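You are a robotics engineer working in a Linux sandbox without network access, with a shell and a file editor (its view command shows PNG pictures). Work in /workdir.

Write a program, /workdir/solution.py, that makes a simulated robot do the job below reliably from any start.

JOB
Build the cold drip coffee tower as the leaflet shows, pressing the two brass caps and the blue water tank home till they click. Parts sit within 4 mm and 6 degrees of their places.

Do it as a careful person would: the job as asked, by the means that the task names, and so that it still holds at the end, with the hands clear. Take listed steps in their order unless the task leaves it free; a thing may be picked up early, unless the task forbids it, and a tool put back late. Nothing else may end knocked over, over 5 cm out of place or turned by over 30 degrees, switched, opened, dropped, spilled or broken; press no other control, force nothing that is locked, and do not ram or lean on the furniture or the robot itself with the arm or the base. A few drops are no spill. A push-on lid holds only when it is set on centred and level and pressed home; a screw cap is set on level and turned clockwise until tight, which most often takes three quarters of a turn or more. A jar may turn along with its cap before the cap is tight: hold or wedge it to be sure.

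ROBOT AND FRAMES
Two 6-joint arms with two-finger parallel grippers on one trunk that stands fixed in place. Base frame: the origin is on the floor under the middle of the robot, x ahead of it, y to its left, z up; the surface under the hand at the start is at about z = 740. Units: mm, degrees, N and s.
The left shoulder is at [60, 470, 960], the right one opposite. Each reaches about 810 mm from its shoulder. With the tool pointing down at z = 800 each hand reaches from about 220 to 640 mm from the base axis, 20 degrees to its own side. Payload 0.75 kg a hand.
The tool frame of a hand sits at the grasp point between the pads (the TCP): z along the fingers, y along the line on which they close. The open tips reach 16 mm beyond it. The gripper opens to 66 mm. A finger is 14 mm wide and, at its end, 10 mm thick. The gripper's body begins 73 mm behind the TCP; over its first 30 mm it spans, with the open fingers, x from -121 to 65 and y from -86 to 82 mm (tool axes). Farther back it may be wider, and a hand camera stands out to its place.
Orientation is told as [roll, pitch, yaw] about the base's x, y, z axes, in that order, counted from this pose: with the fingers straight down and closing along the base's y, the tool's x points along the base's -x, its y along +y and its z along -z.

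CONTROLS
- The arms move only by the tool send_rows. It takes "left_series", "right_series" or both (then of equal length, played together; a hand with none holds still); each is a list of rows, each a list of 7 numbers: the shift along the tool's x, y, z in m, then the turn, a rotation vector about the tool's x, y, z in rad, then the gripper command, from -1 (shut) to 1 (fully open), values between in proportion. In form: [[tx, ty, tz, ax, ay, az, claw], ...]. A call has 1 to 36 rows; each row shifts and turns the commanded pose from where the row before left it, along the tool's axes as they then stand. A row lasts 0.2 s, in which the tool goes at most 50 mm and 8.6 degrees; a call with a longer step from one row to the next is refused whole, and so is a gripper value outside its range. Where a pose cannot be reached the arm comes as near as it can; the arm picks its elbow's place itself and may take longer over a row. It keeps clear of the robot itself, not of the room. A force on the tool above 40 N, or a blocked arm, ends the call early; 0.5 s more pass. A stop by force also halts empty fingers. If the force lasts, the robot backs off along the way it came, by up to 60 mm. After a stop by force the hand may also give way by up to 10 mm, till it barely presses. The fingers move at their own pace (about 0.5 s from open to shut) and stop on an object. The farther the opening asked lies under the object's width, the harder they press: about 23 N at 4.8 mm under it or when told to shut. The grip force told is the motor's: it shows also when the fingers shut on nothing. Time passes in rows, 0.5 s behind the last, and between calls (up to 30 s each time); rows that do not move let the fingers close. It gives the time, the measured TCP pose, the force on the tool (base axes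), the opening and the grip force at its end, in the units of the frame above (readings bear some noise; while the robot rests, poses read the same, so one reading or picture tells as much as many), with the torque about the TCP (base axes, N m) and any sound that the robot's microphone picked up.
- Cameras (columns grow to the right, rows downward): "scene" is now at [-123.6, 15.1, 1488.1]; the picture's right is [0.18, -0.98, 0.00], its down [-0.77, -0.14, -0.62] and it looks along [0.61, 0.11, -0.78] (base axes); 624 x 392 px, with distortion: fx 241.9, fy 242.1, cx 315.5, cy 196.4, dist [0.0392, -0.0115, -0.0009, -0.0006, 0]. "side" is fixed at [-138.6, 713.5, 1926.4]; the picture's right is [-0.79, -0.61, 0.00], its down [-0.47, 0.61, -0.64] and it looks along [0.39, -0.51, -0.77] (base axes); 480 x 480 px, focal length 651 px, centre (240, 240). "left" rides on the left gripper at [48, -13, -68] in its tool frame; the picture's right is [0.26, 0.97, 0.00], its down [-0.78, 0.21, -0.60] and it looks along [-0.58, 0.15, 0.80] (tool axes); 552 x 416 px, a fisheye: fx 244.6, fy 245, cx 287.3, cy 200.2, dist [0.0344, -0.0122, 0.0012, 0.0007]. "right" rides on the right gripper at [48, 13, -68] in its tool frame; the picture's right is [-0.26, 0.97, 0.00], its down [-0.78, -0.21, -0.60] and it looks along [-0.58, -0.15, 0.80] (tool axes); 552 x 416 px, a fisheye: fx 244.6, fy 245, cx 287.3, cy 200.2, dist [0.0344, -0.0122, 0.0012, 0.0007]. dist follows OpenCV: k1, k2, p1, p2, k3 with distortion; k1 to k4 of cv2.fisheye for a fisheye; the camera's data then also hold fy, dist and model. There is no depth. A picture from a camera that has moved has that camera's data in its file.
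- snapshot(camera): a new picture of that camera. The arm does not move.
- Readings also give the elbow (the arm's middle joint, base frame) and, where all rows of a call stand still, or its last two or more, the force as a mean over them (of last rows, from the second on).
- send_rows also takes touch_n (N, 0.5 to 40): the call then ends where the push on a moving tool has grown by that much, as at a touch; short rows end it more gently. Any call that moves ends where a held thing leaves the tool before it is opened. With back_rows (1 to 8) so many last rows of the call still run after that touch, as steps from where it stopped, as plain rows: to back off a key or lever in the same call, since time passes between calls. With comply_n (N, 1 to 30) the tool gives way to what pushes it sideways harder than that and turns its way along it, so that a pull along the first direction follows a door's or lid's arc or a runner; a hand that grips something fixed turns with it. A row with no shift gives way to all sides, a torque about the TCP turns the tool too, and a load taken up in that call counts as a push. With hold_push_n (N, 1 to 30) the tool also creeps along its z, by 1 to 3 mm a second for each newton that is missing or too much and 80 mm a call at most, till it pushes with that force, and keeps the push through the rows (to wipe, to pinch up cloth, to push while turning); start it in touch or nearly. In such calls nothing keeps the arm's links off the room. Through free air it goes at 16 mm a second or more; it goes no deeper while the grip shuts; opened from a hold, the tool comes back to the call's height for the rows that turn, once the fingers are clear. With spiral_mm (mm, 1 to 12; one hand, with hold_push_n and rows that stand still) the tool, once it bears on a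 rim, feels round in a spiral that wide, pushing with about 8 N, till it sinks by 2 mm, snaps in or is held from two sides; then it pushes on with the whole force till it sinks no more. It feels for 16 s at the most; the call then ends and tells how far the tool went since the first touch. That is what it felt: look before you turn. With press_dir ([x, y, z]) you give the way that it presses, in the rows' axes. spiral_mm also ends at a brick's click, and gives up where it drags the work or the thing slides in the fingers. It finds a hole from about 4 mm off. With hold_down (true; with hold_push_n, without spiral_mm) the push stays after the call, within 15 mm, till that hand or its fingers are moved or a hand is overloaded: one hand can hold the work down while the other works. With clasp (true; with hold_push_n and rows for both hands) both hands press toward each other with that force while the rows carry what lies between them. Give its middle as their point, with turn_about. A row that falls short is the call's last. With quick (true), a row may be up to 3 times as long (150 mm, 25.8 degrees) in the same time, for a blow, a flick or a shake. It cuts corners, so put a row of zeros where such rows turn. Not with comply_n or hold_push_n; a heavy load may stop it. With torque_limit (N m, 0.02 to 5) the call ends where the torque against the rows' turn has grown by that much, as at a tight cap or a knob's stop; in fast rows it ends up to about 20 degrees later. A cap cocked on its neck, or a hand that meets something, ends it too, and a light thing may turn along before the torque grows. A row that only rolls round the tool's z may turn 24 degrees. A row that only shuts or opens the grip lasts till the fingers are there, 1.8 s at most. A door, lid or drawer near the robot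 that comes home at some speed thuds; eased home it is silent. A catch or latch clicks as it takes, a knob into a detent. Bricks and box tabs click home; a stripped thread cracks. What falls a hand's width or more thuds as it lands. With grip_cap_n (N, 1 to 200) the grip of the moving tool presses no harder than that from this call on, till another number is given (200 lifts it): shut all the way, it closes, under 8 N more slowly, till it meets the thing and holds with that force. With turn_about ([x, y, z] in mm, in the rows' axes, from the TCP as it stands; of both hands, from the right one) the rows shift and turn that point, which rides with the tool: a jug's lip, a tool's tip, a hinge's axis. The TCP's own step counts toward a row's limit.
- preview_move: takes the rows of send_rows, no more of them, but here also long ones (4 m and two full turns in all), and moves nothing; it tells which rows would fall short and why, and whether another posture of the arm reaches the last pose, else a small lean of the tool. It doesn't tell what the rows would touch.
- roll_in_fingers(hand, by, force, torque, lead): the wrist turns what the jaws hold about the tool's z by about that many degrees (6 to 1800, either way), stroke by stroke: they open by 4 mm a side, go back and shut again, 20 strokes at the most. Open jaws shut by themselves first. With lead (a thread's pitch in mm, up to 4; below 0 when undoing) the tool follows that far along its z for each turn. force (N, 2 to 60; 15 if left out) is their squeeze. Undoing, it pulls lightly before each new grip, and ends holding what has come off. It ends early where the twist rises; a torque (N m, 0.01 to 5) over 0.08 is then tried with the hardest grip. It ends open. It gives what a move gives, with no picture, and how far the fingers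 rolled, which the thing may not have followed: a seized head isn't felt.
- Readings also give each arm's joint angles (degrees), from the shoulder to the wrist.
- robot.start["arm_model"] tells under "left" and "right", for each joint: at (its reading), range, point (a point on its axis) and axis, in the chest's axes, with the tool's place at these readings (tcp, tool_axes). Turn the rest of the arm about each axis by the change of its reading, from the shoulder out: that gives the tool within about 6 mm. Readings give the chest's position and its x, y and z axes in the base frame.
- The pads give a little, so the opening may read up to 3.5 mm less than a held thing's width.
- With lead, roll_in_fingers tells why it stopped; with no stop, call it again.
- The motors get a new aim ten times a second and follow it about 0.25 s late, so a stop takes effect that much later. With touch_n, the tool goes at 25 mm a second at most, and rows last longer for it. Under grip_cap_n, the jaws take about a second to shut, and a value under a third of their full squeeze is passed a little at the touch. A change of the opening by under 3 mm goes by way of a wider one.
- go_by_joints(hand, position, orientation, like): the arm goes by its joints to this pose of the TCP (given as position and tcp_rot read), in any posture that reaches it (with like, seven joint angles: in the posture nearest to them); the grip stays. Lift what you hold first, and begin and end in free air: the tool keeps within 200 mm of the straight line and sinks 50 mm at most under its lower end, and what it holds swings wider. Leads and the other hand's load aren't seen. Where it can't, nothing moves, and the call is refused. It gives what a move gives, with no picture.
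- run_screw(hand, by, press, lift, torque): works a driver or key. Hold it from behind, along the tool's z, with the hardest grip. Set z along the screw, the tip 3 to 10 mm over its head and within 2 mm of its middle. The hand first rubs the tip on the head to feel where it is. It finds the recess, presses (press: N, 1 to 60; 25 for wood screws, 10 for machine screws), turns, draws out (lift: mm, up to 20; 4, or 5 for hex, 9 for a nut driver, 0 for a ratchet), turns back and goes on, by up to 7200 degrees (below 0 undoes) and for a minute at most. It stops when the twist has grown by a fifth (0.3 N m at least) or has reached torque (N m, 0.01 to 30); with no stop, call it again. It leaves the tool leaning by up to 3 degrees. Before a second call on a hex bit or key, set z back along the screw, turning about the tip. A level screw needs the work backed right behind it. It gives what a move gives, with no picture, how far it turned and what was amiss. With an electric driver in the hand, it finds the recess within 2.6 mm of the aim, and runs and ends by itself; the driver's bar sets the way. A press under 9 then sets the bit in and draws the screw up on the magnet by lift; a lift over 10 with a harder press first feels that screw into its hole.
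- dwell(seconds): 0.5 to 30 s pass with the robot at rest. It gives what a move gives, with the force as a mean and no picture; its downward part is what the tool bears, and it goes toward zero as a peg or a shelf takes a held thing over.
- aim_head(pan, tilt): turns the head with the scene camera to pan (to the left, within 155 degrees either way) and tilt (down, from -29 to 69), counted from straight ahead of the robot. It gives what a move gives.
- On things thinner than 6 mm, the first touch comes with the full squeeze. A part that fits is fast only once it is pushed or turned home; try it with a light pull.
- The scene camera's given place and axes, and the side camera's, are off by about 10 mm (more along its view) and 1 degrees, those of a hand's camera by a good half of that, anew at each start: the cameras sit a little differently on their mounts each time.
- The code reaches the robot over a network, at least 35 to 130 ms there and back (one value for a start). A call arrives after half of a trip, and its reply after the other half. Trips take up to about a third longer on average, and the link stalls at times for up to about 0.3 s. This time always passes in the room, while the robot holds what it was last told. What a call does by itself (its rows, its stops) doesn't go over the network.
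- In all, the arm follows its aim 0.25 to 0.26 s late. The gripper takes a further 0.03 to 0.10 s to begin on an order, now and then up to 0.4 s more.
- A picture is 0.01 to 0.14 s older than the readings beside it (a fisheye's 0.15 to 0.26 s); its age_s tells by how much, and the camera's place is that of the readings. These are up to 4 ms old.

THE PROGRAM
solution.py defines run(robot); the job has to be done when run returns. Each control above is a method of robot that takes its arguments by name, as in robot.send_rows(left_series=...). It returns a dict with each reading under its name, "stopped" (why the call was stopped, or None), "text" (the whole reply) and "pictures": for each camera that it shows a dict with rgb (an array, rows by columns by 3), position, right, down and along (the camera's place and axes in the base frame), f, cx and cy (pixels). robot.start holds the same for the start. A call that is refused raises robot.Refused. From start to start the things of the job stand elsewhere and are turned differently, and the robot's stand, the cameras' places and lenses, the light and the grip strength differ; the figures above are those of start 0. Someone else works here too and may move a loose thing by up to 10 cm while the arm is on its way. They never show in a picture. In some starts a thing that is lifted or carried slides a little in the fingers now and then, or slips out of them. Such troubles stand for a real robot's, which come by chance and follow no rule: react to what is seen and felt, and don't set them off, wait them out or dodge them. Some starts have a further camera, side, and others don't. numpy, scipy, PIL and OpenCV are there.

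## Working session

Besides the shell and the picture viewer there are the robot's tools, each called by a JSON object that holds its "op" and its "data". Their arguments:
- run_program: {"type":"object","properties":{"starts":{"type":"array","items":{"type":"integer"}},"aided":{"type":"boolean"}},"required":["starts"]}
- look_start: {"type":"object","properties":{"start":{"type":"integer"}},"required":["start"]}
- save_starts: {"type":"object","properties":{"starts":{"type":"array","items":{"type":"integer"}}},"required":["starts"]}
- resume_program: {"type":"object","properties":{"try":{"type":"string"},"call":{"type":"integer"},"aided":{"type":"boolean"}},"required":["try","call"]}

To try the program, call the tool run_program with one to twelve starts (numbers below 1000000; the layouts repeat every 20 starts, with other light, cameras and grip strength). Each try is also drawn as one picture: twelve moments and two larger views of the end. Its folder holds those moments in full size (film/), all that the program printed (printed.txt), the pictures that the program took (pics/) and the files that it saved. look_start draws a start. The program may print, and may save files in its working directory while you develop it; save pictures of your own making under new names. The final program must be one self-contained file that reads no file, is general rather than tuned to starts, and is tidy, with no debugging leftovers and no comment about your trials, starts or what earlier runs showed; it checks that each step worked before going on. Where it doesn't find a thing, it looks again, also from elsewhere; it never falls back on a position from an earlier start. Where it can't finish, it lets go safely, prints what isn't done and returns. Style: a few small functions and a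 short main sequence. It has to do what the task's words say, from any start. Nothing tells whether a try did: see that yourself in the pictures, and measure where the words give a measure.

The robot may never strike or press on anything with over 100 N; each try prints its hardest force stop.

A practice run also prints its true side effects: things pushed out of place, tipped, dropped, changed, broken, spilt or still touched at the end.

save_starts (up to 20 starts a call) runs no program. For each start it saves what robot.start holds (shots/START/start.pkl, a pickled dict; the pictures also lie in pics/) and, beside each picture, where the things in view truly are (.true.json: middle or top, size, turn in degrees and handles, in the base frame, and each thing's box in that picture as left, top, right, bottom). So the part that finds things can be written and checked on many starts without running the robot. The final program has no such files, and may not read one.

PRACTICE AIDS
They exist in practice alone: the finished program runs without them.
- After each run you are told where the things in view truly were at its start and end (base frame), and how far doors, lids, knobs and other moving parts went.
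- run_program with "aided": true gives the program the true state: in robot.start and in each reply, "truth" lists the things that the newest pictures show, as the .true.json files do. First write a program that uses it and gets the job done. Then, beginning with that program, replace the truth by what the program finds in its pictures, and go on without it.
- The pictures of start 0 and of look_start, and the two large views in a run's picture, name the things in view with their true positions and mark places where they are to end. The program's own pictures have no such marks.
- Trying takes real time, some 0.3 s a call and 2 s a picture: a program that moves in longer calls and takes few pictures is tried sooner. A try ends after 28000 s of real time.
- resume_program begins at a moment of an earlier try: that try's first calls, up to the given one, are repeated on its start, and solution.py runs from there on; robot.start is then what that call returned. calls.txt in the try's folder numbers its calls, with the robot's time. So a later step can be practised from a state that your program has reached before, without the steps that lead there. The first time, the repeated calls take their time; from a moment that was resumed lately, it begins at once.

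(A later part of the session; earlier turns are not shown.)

```bash
cd /workdir
mkdir -p src; cat > src/00_head.py <<'E'
"""Builds the cold drip coffee tower with two camera-guided arms.

Lengths are in mm and angles in radians, unless a name says degrees. Poses are 4 x 4 matrices.
"""
from dataclasses import dataclass, field
from itertools import product

import cv2
import numpy as np
from numpy.linalg import norm
from scipy.spatial.transform import Rotation

DEG = np.pi / 180
TABLE = 740.0
UP = np.array([0.0, 0.0, 1.0])


class Trouble(Exception):
    """A step did not work."""


# ---------------------------------------------------------------- poses

def turn(axis, angle):
    """Pose(s) turned about the x, y or z axis (0, 1, 2)."""
    i, j = (axis + 1) % 3, (axis + 2) % 3
    pose = np.tile(np.eye(4), np.shape(angle) + (1, 1))
    pose[..., i, i] = pose[..., j, j] = np.cos(angle)
    pose[..., j, i] = np.sin(angle)
    pose[..., i, j] = -np.sin(angle)
    return pose


def shift(x, y, z):
    pose = np.eye(4)
    pose[:3, 3] = x, y, z
    return pose


def twist(step):
    """The pose for a shift and a rotation vector."""
    pose = shift(*step[:3])
    pose[:3, :3] = cv2.Rodrigues(np.array(step[3:6], float))[0]
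    return pose


def untwist(pose):
    return np.r_[pose[:3, 3], Rotation.from_matrix(pose[:3, :3]).as_rotvec()]


def inverse(pose):
    return np.linalg.inv(pose)


def apply(pose, points):
    return np.asarray(points, float) @ np.swapaxes(pose[..., :3, :3], -1, -2) + (
        pose[..., None, :3, 3] if pose.ndim > 2 else pose[:3, 3])


def wrap(angle, period=2 * np.pi):
    return (angle + period / 2) % period - period / 2


def yaw_of(pose):
    return np.arctan2(pose[1, 0], pose[0, 0])


def lean_of(pose):
    return np.arccos(np.clip(pose[2, 2], -1, 1))


TOOL_DOWN = turn(1, np.pi)
E
cat > src/10_arm.py <<'E'
# ---------------------------------------------------------------- arms

UPPER_ARM, UPPER_BEND, FOREARM, HAND = np.hypot(300, 60), np.arctan2(60, 300), 300.0, 199.75
LOWEST = np.array([-170, -95, 26, -165, -98, -168]) * DEG
HIGHEST = np.array([170, 66, 172, 165, 120, 168]) * DEG
OPEN = 66.0
BACKLASH = np.array([0.17, 0.12, 0.17, 0.0, 0.10, 0.18]) * DEG
FRICTION = np.array([0.12, 1.10, 0.42, 0.18, 0.33, 0.22]) * DEG


class Arm:
    """One arm: its geometry, where it truly is, and moves that allow for its joints' friction and play."""

    def __init__(self, robot, name, arms):
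        self.robot, self.name, self.arms = robot, name, arms
        side = 1 if name == "right" else -1
        self.signs = np.array([side, 1, 1, side, 1, side])
        self.shoulder = np.add(robot.start["chest position"], robot.start["arm_model"][name]["point"][1])
        self.offset = np.zeros(6)       # true joint angles less their readings
        self.play = np.zeros(6)         # how far each link trails its motor
        self.extra = np.zeros((2, 6))   # learnt part of the friction lead, going down and going up
        self.grip = OPEN
        self.read = None
        self.take(robot.start)
        self.command = self.read.copy()

    def frames(self, q):
        """Poses of the shoulder, elbow, wrist and tool for joint angles (..., 6)."""
        q = np.moveaxis(np.asarray(q), -1, 0)
        shoulder = shift(*self.shoulder) @ turn(2, q[0]) @ turn(1, q[1])
        elbow = shoulder @ shift(60, 0, 300) @ turn(1, q[2] - np.pi / 2)
        wrist = elbow @ shift(FOREARM, 0, 0) @ turn(0, q[3]) @ turn(1, q[4])
        return shoulder, elbow, wrist, wrist @ turn(0, q[5]) @ shift(HAND, 0, 0) @ turn(1, np.pi / 2)

    def tool(self, q=None):
        return self.frames(self.q if q is None else q)[3]

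    def jacobian(self, q):
        """Tool motion, in the tool's own axes, for each joint."""
        step = inverse(self.tool(q)) @ self.tool(q + 1e-5 * np.eye(6))
        return np.c_[step[:, :3, 3], step[:, 2, 1], step[:, 0, 2], step[:, 1, 0]].T / 1e-5

    def solve(self, tool, near=None):
        """Joint angles for tool pose(s), elbow up; NaN where out of reach."""
        to = tool[..., :3, 3] - HAND * tool[..., :3, 2] - self.shoulder
        span = norm(to, axis=-1)
        with np.errstate(invalid="ignore"):
            bend = np.arccos((span ** 2 - UPPER_ARM ** 2 - FOREARM ** 2) / (2 * UPPER_ARM * FOREARM))
        lean = np.arccos(to[..., 2] / span) - np.arctan2(FOREARM * np.sin(bend), UPPER_ARM + FOREARM * np.cos(bend))
        waist = np.arctan2(to[..., 1], to[..., 0])
        w = turn(1, np.pi / 2 - lean - bend) @ turn(2, -waist) @ tool @ turn(1, -np.pi / 2)
        roll = np.arctan2(w[..., 1, 0], -w[..., 2, 0])
        centre = 0.0 if near is None else near[3]
        roll = centre + wrap(roll - centre, np.pi)
        w = turn(0, -roll) @ w
        spin = np.arctan2(-w[..., 1, 2], w[..., 1, 1])
        q = np.stack([waist, lean - UPPER_BEND, bend + UPPER_BEND, roll, np.arctan2(-w[..., 2, 0], w[..., 0, 0]), spin], -1)
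        return np.where(((q > LOWEST) & (q < HIGHEST)).all(-1, keepdims=True), q, np.nan)

    def bent(self, read, play):
        """The true joint angles for these readings."""
        return read + self.offset - play

    @property
    def q(self):
        return self.bent(self.read, self.play)

    def take(self, reply):
        """Takes in the readings of a reply."""
        name = self.name
        q = np.radians(reply[name + "_joint angles"])[[0, 1, 3, 4, 5, 6]] * self.signs
        told = shift(*reply[name + "_position"])
        told[:3, :3] = Rotation.from_euler("xyz", reply[name + "_tcp_rot"], degrees=True).as_matrix()
        weight = np.array([1 / 200] * 3 + [1] * 3)
        jacobian, miss = self.jacobian(q) * weight[:, None], untwist(inverse(self.tool(q)) @ told @ TOOL_DOWN) * weight
        q = q + np.linalg.solve(jacobian.T @ jacobian + np.eye(6), jacobian.T @ miss)
        if self.read is not None:
            self.play = np.clip(self.play + q - self.read, -BACKLASH, BACKLASH)
        self.read, self.opening, self.force = q, reply[name + "_opening"], np.array(reply[name + "_force"])

    def lead(self, q, way):
        """How far the command must lie ahead of the joints to move them that way."""
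        return way * FRICTION + np.where(way > 0, self.extra[1], self.extra[0])

    def anchor(self):
        """Gives the motors a known aim close to where they stand."""
        self.command = self.read + (self.lead(self.read, np.ones(6)) + self.lead(self.read, -np.ones(6))) / 2
        pose, like = self.tool(self.command), np.degrees(self.command * self.signs)
        reply = self.robot.go_by_joints(
            hand=self.name, position=pose[:3, 3].tolist(), like=np.insert(like, 2, 0).tolist(),
            orientation=Rotation.from_matrix((pose @ TOOL_DOWN)[:3, :3]).as_euler("xyz", degrees=True).tolist())
        self.take(reply)

    def send(self, commands, **options):
        """Plays commanded joint angles as rows. Returns what was heard, and whether the call was stopped."""
        rows, heard = [], ""
        for command in commands:
            step = untwist(inverse(self.tool(self.command)) @ self.tool(command))
            count = int(max(norm(step[:3]) / 42, norm(step[3:]) / (7.5 * DEG))) + 1
            poses = self.tool(np.linspace(self.command, command, count + 1))
            rows += [[*(untwist(inverse(a) @ b) * [1e-3, 1e-3, 1e-3, 1, 1, 1]), 2 * self.grip / OPEN - 1]
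                     for a, b in zip(poses, poses[1:])]
            self.command = command
        for first in range(0, len(rows), 36):
            reply = self.robot.send_rows(**{self.name + "_series": rows[first:first + 36]}, **options)
            heard += reply["text"]
            for arm in self.arms:
                arm.take(reply)
            if reply["stopped"]:
                self.anchor()
                return heard, True
        return heard, False

    def follow(self, path, learn=True):
        """Moves through true joint angles, one a row."""
        here, read, commands, ways = self.q, self.read, [], np.zeros(6)
        lead, play = self.command - self.read, self.play
        for q in path:
            moving = np.abs(q - here) > 0.03 * DEG
            ways = np.where(moving, np.sign(q - here), ways)
            lead = np.where(moving, self.lead(q, ways), lead)
            play = np.where(moving, ways * BACKLASH, play)
            if not commands and np.abs(read + lead - self.command).max() > 0.8 * DEG:
                commands.append(self.command + 0.8 * (read + lead - self.command))
            here = np.where(moving, q, here)
            commands.append(2 * here - self.bent(here, play) + lead)
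        start = self.read
        heard, stopped = self.send(commands)
        if learn and not stopped:
            miss = (self.command - self.read - lead) * (np.abs(self.read - start) > 0.25 * DEG)
            self.extra[(ways > 0).astype(int), np.arange(6)] += 0.3 * np.clip(miss, -DEG, DEG) * (ways != 0)
        return heard, stopped
E
cat > build.py <<'E'
import glob
open('/workdir/main.py','w').write('\n\n'.join(open(f).read() for f in sorted(glob.glob('/workdir/src/*.py'))))
E
cat > dev/rec.py <<'E'
import pickle,time
class Rec:
    """records every call"""
    def __init__(s,robot):
        s.robot=robot; s.start=robot.start; s.Refused=robot.Refused; s.log=[dict(call='start',kw={},r=robot.start,wall=time.time())]; s.last=robot.start; s.t0=time.time()
    def __getattr__(s,n):
        f=getattr(s.robot,n)
        def g(**kw):
            r=f(**kw); s.log.append(dict(call=n,kw=kw,r=r,wall=time.time())); s.last=r
            if r.get('stopped'): print('  STOPPED',len(s.log)-1,n,r['stopped'][:150])
            return r
        return g
    def note(s,**k): s.log[-1].update(k)
    def save(s):
        print('calls',len(s.log)-1,'wall',round(time.time()-s.t0),'cpu',round(time.process_time())); pickle.dump(s.log,open('log.pkl','wb'))
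E
python3 build.py; cat > solution.py <<'E'
import sys; sys.path[:0]=['/workdir/dev','/workdir']
from main import *
from rec import Rec
D={'left':np.radians([-2.1,-.2,0,4.8,-1.6,1.4]),'right':np.radians([1.1,-.4,.3,-2.1,-1.5,.5])}
def run(robot):
    robot=Rec(robot); arms=[]; arms+=[Arm(robot,h,arms) for h in('left','right')]; A={a.name:a for a in arms}
    for a in arms: a.offset=D[a.name]; a.anchor()
    def plane(a,p,tilt): return shift(*p)@turn(2,np.arctan2(*(np.array(p)-a.shoulder)[1::-1]))@turn(1,-tilt*DEG)@TOOL_DOWN
    def go(h,p,tilt,snap=True):
        a=A[h]; q=a.solve(plane(a,p,tilt)); q0=a.q
        if np.isnan(q[0]): print('unreach',p); return
        n=int(max(norm(a.tool()[:3,3]-p)/30,np.abs(q-q0).max()/(6*DEG)))+2; t=np.linspace(0,1,n+1)[1:,None]; t=t*t*(3-2*t)
        a.follow(q0+(q-q0)*t); robot.note(h=h,aim=q,q=a.q,read=a.read,cmd=a.command,q0=q0)
        if snap: robot.snapshot(camera=h); robot.note(h=h,q=a.q,read=a.read,play=a.play)
    def side(h,xy,z,tilt=42,back=5,top=880):
        d=np.array(xy)-A[h].shoulder[:2]; p=np.array(xy)-back*d/norm(d)
        go(h,[*p,top],tilt,snap=False); go(h,[*p,z+35],tilt); go(h,[*p,z],tilt); go(h,[*p,top],tilt,snap=False)
    try:
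        go('left',[400,450,1050],10,snap=False)
        h='right'
        side(h,[428,-264],790,42,45); side(h,[533,-222],772,42,0); side(h,[295,-181],770,45,15); side(h,[264,-69],772,45,15)
        side(h,[400,-77],795,40,0)
        go(h,[400,-400,1050],0,snap=False)
        h='left'
        side(h,[437,328],772,45,10); side(h,[616,188],772,45,25,950); 
        go(h,[400,330,950],30,snap=False); side(h,[283,196],790,42,45,950)
        go(h,[340,100,950],20); go(h,[360,80,900],30); go(h,[360,180,905],30)
        go(h,[400,400,1050],0,snap=False)
        rng=np.random.default_rng(0)
        for h in A:
            s=1 if h=='left' else -1
            for k in range(10):
                p=np.array([rng.uniform(300,600),s*rng.uniform(100,330),rng.uniform(930,1080)]); t=rng.uniform(0,50)
                go(h,p,t,False); go(h,p-[0,0,15],t,False); go(h,p-[0,0,22],t,False); go(h,p,t,False)
            go(h,[400,400*s,1050],0,snap=False)
    finally: robot.save()
E
```

```text
(no output)
```

{"op": "run_program", "data": {"starts": [9,29], "aided": true}}

```text
start 9: the program ran to its end; ended at 203 s after 134 calls; force stops 0; side effects: none; picture: runs/010_start9/film.png
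truly, at the start (base frame, mm): coffee tower base middle [473.0, -77.0, 759.0], turned -179.0 degrees; dark tower post middle [384.0, 205.0, 811.0], turned -89.0 degrees; pale tower post middle [387.0, 89.0, 802.0], turned -89.0 degrees; dark tower post middle [386.0, 147.0, 811.0], turned -89.0 degrees; pale tower post middle [389.0, 31.0, 802.0], turned -89.0 degrees; dark tower shelf middle [457.0, -480.0, 758.0], turned -97.0 degrees; pale tower shelf middle [546.0, -490.0, 758.0], turned -97.0 degrees; small glass beaker middle [283.0, 196.0, 775.0], turned 116.0 degrees; amber coffee funnel middle [306.0, 54.0, 770.0], turned -128.0 degrees; steel filter disc middle [437.0, 328.0, 754.0], turned -37.0 degrees; white drip dish middle [616.0, 188.0, 748.0], turned -97.0 degrees; brass drip nozzle middle [533.0, -222.0, 757.0], turned 171.0 degrees; wooden tank lid middle [264.0, -69.0, 753.0], turned 73.0 degrees; brass post cap middle [295.0, -181.0, 750.0], turned 147.0 degrees; brass post cap middle [402.0, -335.0, 750.0], turned 92.0 degrees; blue water tank middle [428.0, -264.0, 776.0], turned -16.0 degrees
truly, at the end (base frame, mm): coffee tower base middle [473.0, -77.0, 759.0], turned -179.0 degrees; dark tower post middle [384.0, 205.0, 811.0], turned -89.0 degrees; pale tower post middle [387.0, 89.0, 802.0], turned -89.0 degrees; dark tower post middle [386.0, 147.0, 811.0], turned -89.0 degrees; pale tower post middle [389.0, 31.0, 802.0], turned -89.0 degrees; dark tower shelf middle [457.0, -480.0, 758.0], turned -97.0 degrees; pale tower shelf middle [546.0, -490.0, 758.0], turned -97.0 degrees; small glass beaker middle [283.0, 196.0, 775.0], turned 116.0 degrees; amber coffee funnel middle [306.0, 54.0, 770.0], turned -128.0 degrees;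 steel filter disc middle [437.0, 328.0, 754.0], turned -37.0 degrees; white drip dish middle [624.0, 191.0, 748.0], turned -91.0 degrees; brass drip nozzle middle [533.0, -222.0, 757.0], turned 171.0 degrees; wooden tank lid middle [264.0, -69.0, 753.0], turned 73.0 degrees; brass post cap middle [295.0, -181.0, 750.0], turned 147.0 degrees; brass post cap middle [402.0, -335.0, 750.0], turned 92.0 degrees; blue water tank middle [428.0, -264.0, 776.0], turned -16.0 degrees
unreach [ 557.22128298  107.72468232 1039.44831696]
unreach [ 557.22128298  107.72468232 1024.44831696]
unreach [ 557.22128298  107.72468232 1017.44831696]
unreach [ 557.22128298  107.72468232 1039.44831696]
unreach [ 562.94526924 -113.47064801  980.41755908]
unreach [ 562.94526924 -113.47064801  965.41755908]
unreach [ 562.94526924 -113.47064801  958.41755908]
unreach [ 562.94526924 -113.47064801  980.41755908]
calls 134 wall 122 cpu 3

start 29: the program ran to its end; ended at 190 s after 134 calls; force stops 0; side effects: none; picture: runs/010_start29/film.png
truly, at the start (base frame, mm): coffee tower base middle [473.0, -77.0, 759.0], turned -179.0 degrees; dark tower post middle [384.0, 205.0, 811.0], turned -89.0 degrees; pale tower post middle [387.0, 89.0, 802.0], turned -89.0 degrees; dark tower post middle [386.0, 147.0, 811.0], turned -89.0 degrees; pale tower post middle [389.0, 31.0, 802.0], turned -89.0 degrees; dark tower shelf middle [457.0, -480.0, 758.0], turned -97.0 degrees; pale tower shelf middle [546.0, -490.0, 758.0], turned -97.0 degrees; small glass beaker middle [283.0, 196.0, 775.0], turned 116.0 degrees; amber coffee funnel middle [306.0, 54.0, 770.0], turned -128.0 degrees; steel filter disc middle [437.0, 328.0, 754.0], turned -37.0 degrees; white drip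 dish middle [616.0, 188.0, 748.0], turned -97.0 degrees; brass drip nozzle middle [533.0, -222.0, 757.0], turned 171.0 degrees; wooden tank lid middle [264.0, -69.0, 753.0], turned 73.0 degrees; brass post cap middle [295.0, -181.0, 750.0], turned 147.0 degrees; brass post cap middle [402.0, -335.0, 750.0], turned 92.0 degrees; blue water tank middle [428.0, -264.0, 776.0], turned -16.0 degrees
truly, at the end (base frame, mm): coffee tower base middle [473.0, -77.0, 759.0], turned -179.0 degrees; dark tower post middle [384.0, 205.0, 811.0], turned -89.0 degrees; pale tower post middle [387.0, 89.0, 802.0], turned -89.0 degrees; dark tower post middle [386.0, 147.0, 811.0], turned -89.0 degrees; pale tower post middle [389.0, 31.0, 802.0], turned -89.0 degrees; dark tower shelf middle [457.0, -480.0, 758.0], turned -97.0 degrees; pale tower shelf middle [546.0, -490.0, 758.0], turned -97.0 degrees; small glass beaker middle [283.0, 196.0, 775.0], turned 116.0 degrees; amber coffee funnel middle [306.0, 54.0, 770.0], turned -128.0 degrees; steel filter disc middle [437.0, 329.0, 754.0], turned -38.0 degrees; white drip dish middle [626.0, 191.0, 748.0], turned -90.0 degrees; brass drip nozzle middle [533.0, -222.0, 757.0], turned 171.0 degrees; wooden tank lid middle [264.0, -69.0, 753.0], turned 73.0 degrees; brass post cap middle [295.0, -181.0, 750.0], turned 147.0 degrees; brass post cap middle [402.0, -335.0, 750.0], turned 92.0 degrees; blue water tank middle [428.0, -264.0, 776.0], turned -16.0 degrees
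unreach [ 557.22128298  107.72468232 1039.44831696]
unreach [ 557.22128298  107.72468232 1024.44831696]
unreach [ 557.22128298  107.72468232 1017.44831696]
unreach [ 557.22128298  107.72468232 1039.44831696]
unreach [ 562.94526924 -113.47064801  980.41755908]
unreach [ 562.94526924 -113.47064801  965.41755908]
unreach [ 562.94526924 -113.47064801  958.41755908]
unreach [ 562.94526924 -113.47064801  980.41755908]
calls 134 wall 115 cpu 3
```

```bash
cd /workdir; ls; wc -l src/* dev/*; cat src/00_head.py src/10_arm.py
```

```text
__pycache__
build.py
dev
main.py
pics
runs
shots
solution.py
src
start0
tr.py
v
     72 src/00_head.py
    132 src/10_arm.py
      0 dev/__pycache__
     13 dev/an1.py
     27 dev/cam.py
     46 dev/ctl.py
     35 dev/kin.py
      7 dev/mont.py
     15 dev/rec.py
     12 dev/t1.py
     18 dev/t2.py
     26 dev/t3.py
     23 dev/t4.py
    131 dev/vis.py
    557 total
"""Builds the cold drip coffee tower with two camera-guided arms.

Lengths are in mm and angles in radians, unless a name says degrees. Poses are 4 x 4 matrices.
"""
from dataclasses import dataclass, field
from itertools import product

import cv2
import numpy as np
from numpy.linalg import norm
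from scipy.spatial.transform import Rotation

DEG = np.pi / 180
TABLE = 740.0
UP = np.array([0.0, 0.0, 1.0])


class Trouble(Exception):
    """A step did not work."""


# ---------------------------------------------------------------- poses

def turn(axis, angle):
    """Pose(s) turned about the x, y or z axis (0, 1, 2)."""
    i, j = (axis + 1) % 3, (axis + 2) % 3
    pose = np.tile(np.eye(4), np.shape(angle) + (1, 1))
    pose[..., i, i] = pose[..., j, j] = np.cos(angle)
    pose[..., j, i] = np.sin(angle)
    pose[..., i, j] = -np.sin(angle)
    return pose


def shift(x, y, z):
    pose = np.eye(4)
    pose[:3, 3] = x, y, z
    return pose


def twist(step):
    """The pose for a shift and a rotation vector."""
    pose = shift(*step[:3])
    pose[:3, :3] = cv2.Rodrigues(np.array(step[3:6], float))[0]
    return pose


def untwist(pose):
    return np.r_[pose[:3, 3], Rotation.from_matrix(pose[:3, :3]).as_rotvec()]


def inverse(pose):
    return np.linalg.inv(pose)


def apply(pose, points):
    return np.asarray(points, float) @ np.swapaxes(pose[..., :3, :3], -1, -2) + (
        pose[..., None, :3, 3] if pose.ndim > 2 else pose[:3, 3])


def wrap(angle, period=2 * np.pi):
    return (angle + period / 2) % period - period / 2


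def yaw_of(pose):
    return np.arctan2(pose[1, 0], pose[0, 0])


def lean_of(pose):
    return np.arccos(np.clip(pose[2, 2], -1, 1))


TOOL_DOWN = turn(1, np.pi)
# ---------------------------------------------------------------- arms

UPPER_ARM, UPPER_BEND, FOREARM, HAND = np.hypot(300, 60), np.arctan2(60, 300), 300.0, 199.75
LOWEST = np.array([-170, -95, 26, -165, -98, -168]) * DEG
HIGHEST = np.array([170, 66, 172, 165, 120, 168]) * DEG
OPEN = 66.0
BACKLASH = np.array([0.17, 0.12, 0.17, 0.0, 0.10, 0.18]) * DEG
FRICTION = np.array([0.12, 1.10, 0.42, 0.18, 0.33, 0.22]) * DEG


class Arm:
    """One arm: its geometry, where it truly is, and moves that allow for its joints' friction and play."""

    def __init__(self, robot, name, arms):
        self.robot, self.name, self.arms = robot, name, arms
        side = 1 if name == "right" else -1
        self.signs = np.array([side, 1, 1, side, 1, side])
        self.shoulder = np.add(robot.start["chest position"], robot.start["arm_model"][name]["point"][1])
        self.offset = np.zeros(6)       # true joint angles less their readings
        self.play = np.zeros(6)         # how far each link trails its motor
        self.extra = np.zeros((2, 6))   # learnt part of the friction lead, going down and going up
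        self.grip = OPEN
        self.read = None
        self.take(robot.start)
        self.command = self.read.copy()

    def frames(self, q):
        """Poses of the shoulder, elbow, wrist and tool for joint angles (..., 6)."""
        q = np.moveaxis(np.asarray(q), -1, 0)
        shoulder = shift(*self.shoulder) @ turn(2, q[0]) @ turn(1, q[1])
        elbow = shoulder @ shift(60, 0, 300) @ turn(1, q[2] - np.pi / 2)
        wrist = elbow @ shift(FOREARM, 0, 0) @ turn(0, q[3]) @ turn(1, q[4])
        return shoulder, elbow, wrist, wrist @ turn(0, q[5]) @ shift(HAND, 0, 0) @ turn(1, np.pi / 2)

    def tool(self, q=None):
        return self.frames(self.q if q is None else q)[3]

    def jacobian(self, q):
        """Tool motion, in the tool's own axes, for each joint."""
        step = inverse(self.tool(q)) @ self.tool(q + 1e-5 * np.eye(6))
        return np.c_[step[:, :3, 3], step[:, 2, 1], step[:, 0, 2], step[:, 1, 0]].T / 1e-5

    def solve(self, tool, near=None):
        """Joint angles for tool pose(s), elbow up; NaN where out of reach."""
        to = tool[..., :3, 3] - HAND * tool[..., :3, 2] - self.shoulder
        span = norm(to, axis=-1)
        with np.errstate(invalid="ignore"):
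            bend = np.arccos((span ** 2 - UPPER_ARM ** 2 - FOREARM ** 2) / (2 * UPPER_ARM * FOREARM))
        lean = np.arccos(to[..., 2] / span) - np.arctan2(FOREARM * np.sin(bend), UPPER_ARM + FOREARM * np.cos(bend))
        waist = np.arctan2(to[..., 1], to[..., 0])
        w = turn(1, np.pi / 2 - lean - bend) @ turn(2, -waist) @ tool @ turn(1, -np.pi / 2)
        roll = np.arctan2(w[..., 1, 0], -w[..., 2, 0])
        centre = 0.0 if near is None else near[3]
        roll = centre + wrap(roll - centre, np.pi)
        w = turn(0, -roll) @ w
        spin = np.arctan2(-w[..., 1, 2], w[..., 1, 1])
        q = np.stack([waist, lean - UPPER_BEND, bend + UPPER_BEND, roll, np.arctan2(-w[..., 2, 0], w[..., 0, 0]), spin], -1)
        return np.where(((q > LOWEST) & (q < HIGHEST)).all(-1, keepdims=True), q, np.nan)

    def bent(self, read, play):
        """The true joint angles for these readings."""
        return read + self.offset - play

    @property
    def q(self):
        return self.bent(self.read, self.play)

    def take(self, reply):
        """Takes in the readings of a reply."""
        name = self.name
        q = np.radians(reply[name + "_joint angles"])[[0, 1, 3, 4, 5, 6]] * self.signs
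        told = shift(*reply[name + "_position"])
        told[:3, :3] = Rotation.from_euler("xyz", reply[name + "_tcp_rot"], degrees=True).as_matrix()
        weight = np.array([1 / 200] * 3 + [1] * 3)
        jacobian, miss = self.jacobian(q) * weight[:, None], untwist(inverse(self.tool(q)) @ told @ TOOL_DOWN) * weight
        q = q + np.linalg.solve(jacobian.T @ jacobian + np.eye(6), jacobian.T @ miss)
        if self.read is not None:
            self.play = np.clip(self.play + q - self.read, -BACKLASH, BACKLASH)
        self.read, self.opening, self.force = q, reply[name + "_opening"], np.array(reply[name + "_force"])

    def lead(self, q, way):
        """How far the command must lie ahead of the joints to move them that way."""
        return way * FRICTION + np.where(way > 0, self.extra[1], self.extra[0])

    def anchor(self):
        """Gives the motors a known aim close to where they stand."""
        self.command = self.read + (self.lead(self.read, np.ones(6)) + self.lead(self.read, -np.ones(6))) / 2
        pose, like = self.tool(self.command), np.degrees(self.command * self.signs)
        reply = self.robot.go_by_joints(
            hand=self.name, position=pose[:3, 3].tolist(), like=np.insert(like, 2, 0).tolist(),
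            orientation=Rotation.from_matrix((pose @ TOOL_DOWN)[:3, :3]).as_euler("xyz", degrees=True).tolist())
        self.take(reply)

    def send(self, commands, **options):
        """Plays commanded joint angles as rows. Returns what was heard, and whether the call was stopped."""
        rows, heard = [], ""
        for command in commands:
            step = untwist(inverse(self.tool(self.command)) @ self.tool(command))
            count = int(max(norm(step[:3]) / 42, norm(step[3:]) / (7.5 * DEG))) + 1
            poses = self.tool(np.linspace(self.command, command, count + 1))
            rows += [[*(untwist(inverse(a) @ b) * [1e-3, 1e-3, 1e-3, 1, 1, 1]), 2 * self.grip / OPEN - 1]
                     for a, b in zip(poses, poses[1:])]
            self.command = command
        for first in range(0, len(rows), 36):
            reply = self.robot.send_rows(**{self.name + "_series": rows[first:first + 36]}, **options)
            heard += reply["text"]
            for arm in self.arms:
                arm.take(reply)
            if reply["stopped"]:
                self.anchor()
                return heard, True
        return heard, False

    def follow(self, path, learn=True):
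        """Moves through true joint angles, one a row."""
        here, read, commands, ways = self.q, self.read, [], np.zeros(6)
        lead, play = self.command - self.read, self.play
        for q in path:
            moving = np.abs(q - here) > 0.03 * DEG
            ways = np.where(moving, np.sign(q - here), ways)
            lead = np.where(moving, self.lead(q, ways), lead)
            play = np.where(moving, ways * BACKLASH, play)
            if not commands and np.abs(read + lead - self.command).max() > 0.8 * DEG:
                commands.append(self.command + 0.8 * (read + lead - self.command))
            here = np.where(moving, q, here)
            commands.append(2 * here - self.bent(here, play) + lead)
        start = self.read
        heard, stopped = self.send(commands)
        if learn and not stopped:
            miss = (self.command - self.read - lead) * (np.abs(self.read - start) > 0.25 * DEG)
            self.extra[(ways > 0).astype(int), np.arange(6)] += 0.3 * np.clip(miss, -DEG, DEG) * (ways != 0)
        return heard, stoppedwc: dev/__pycache__: Is a directory
```

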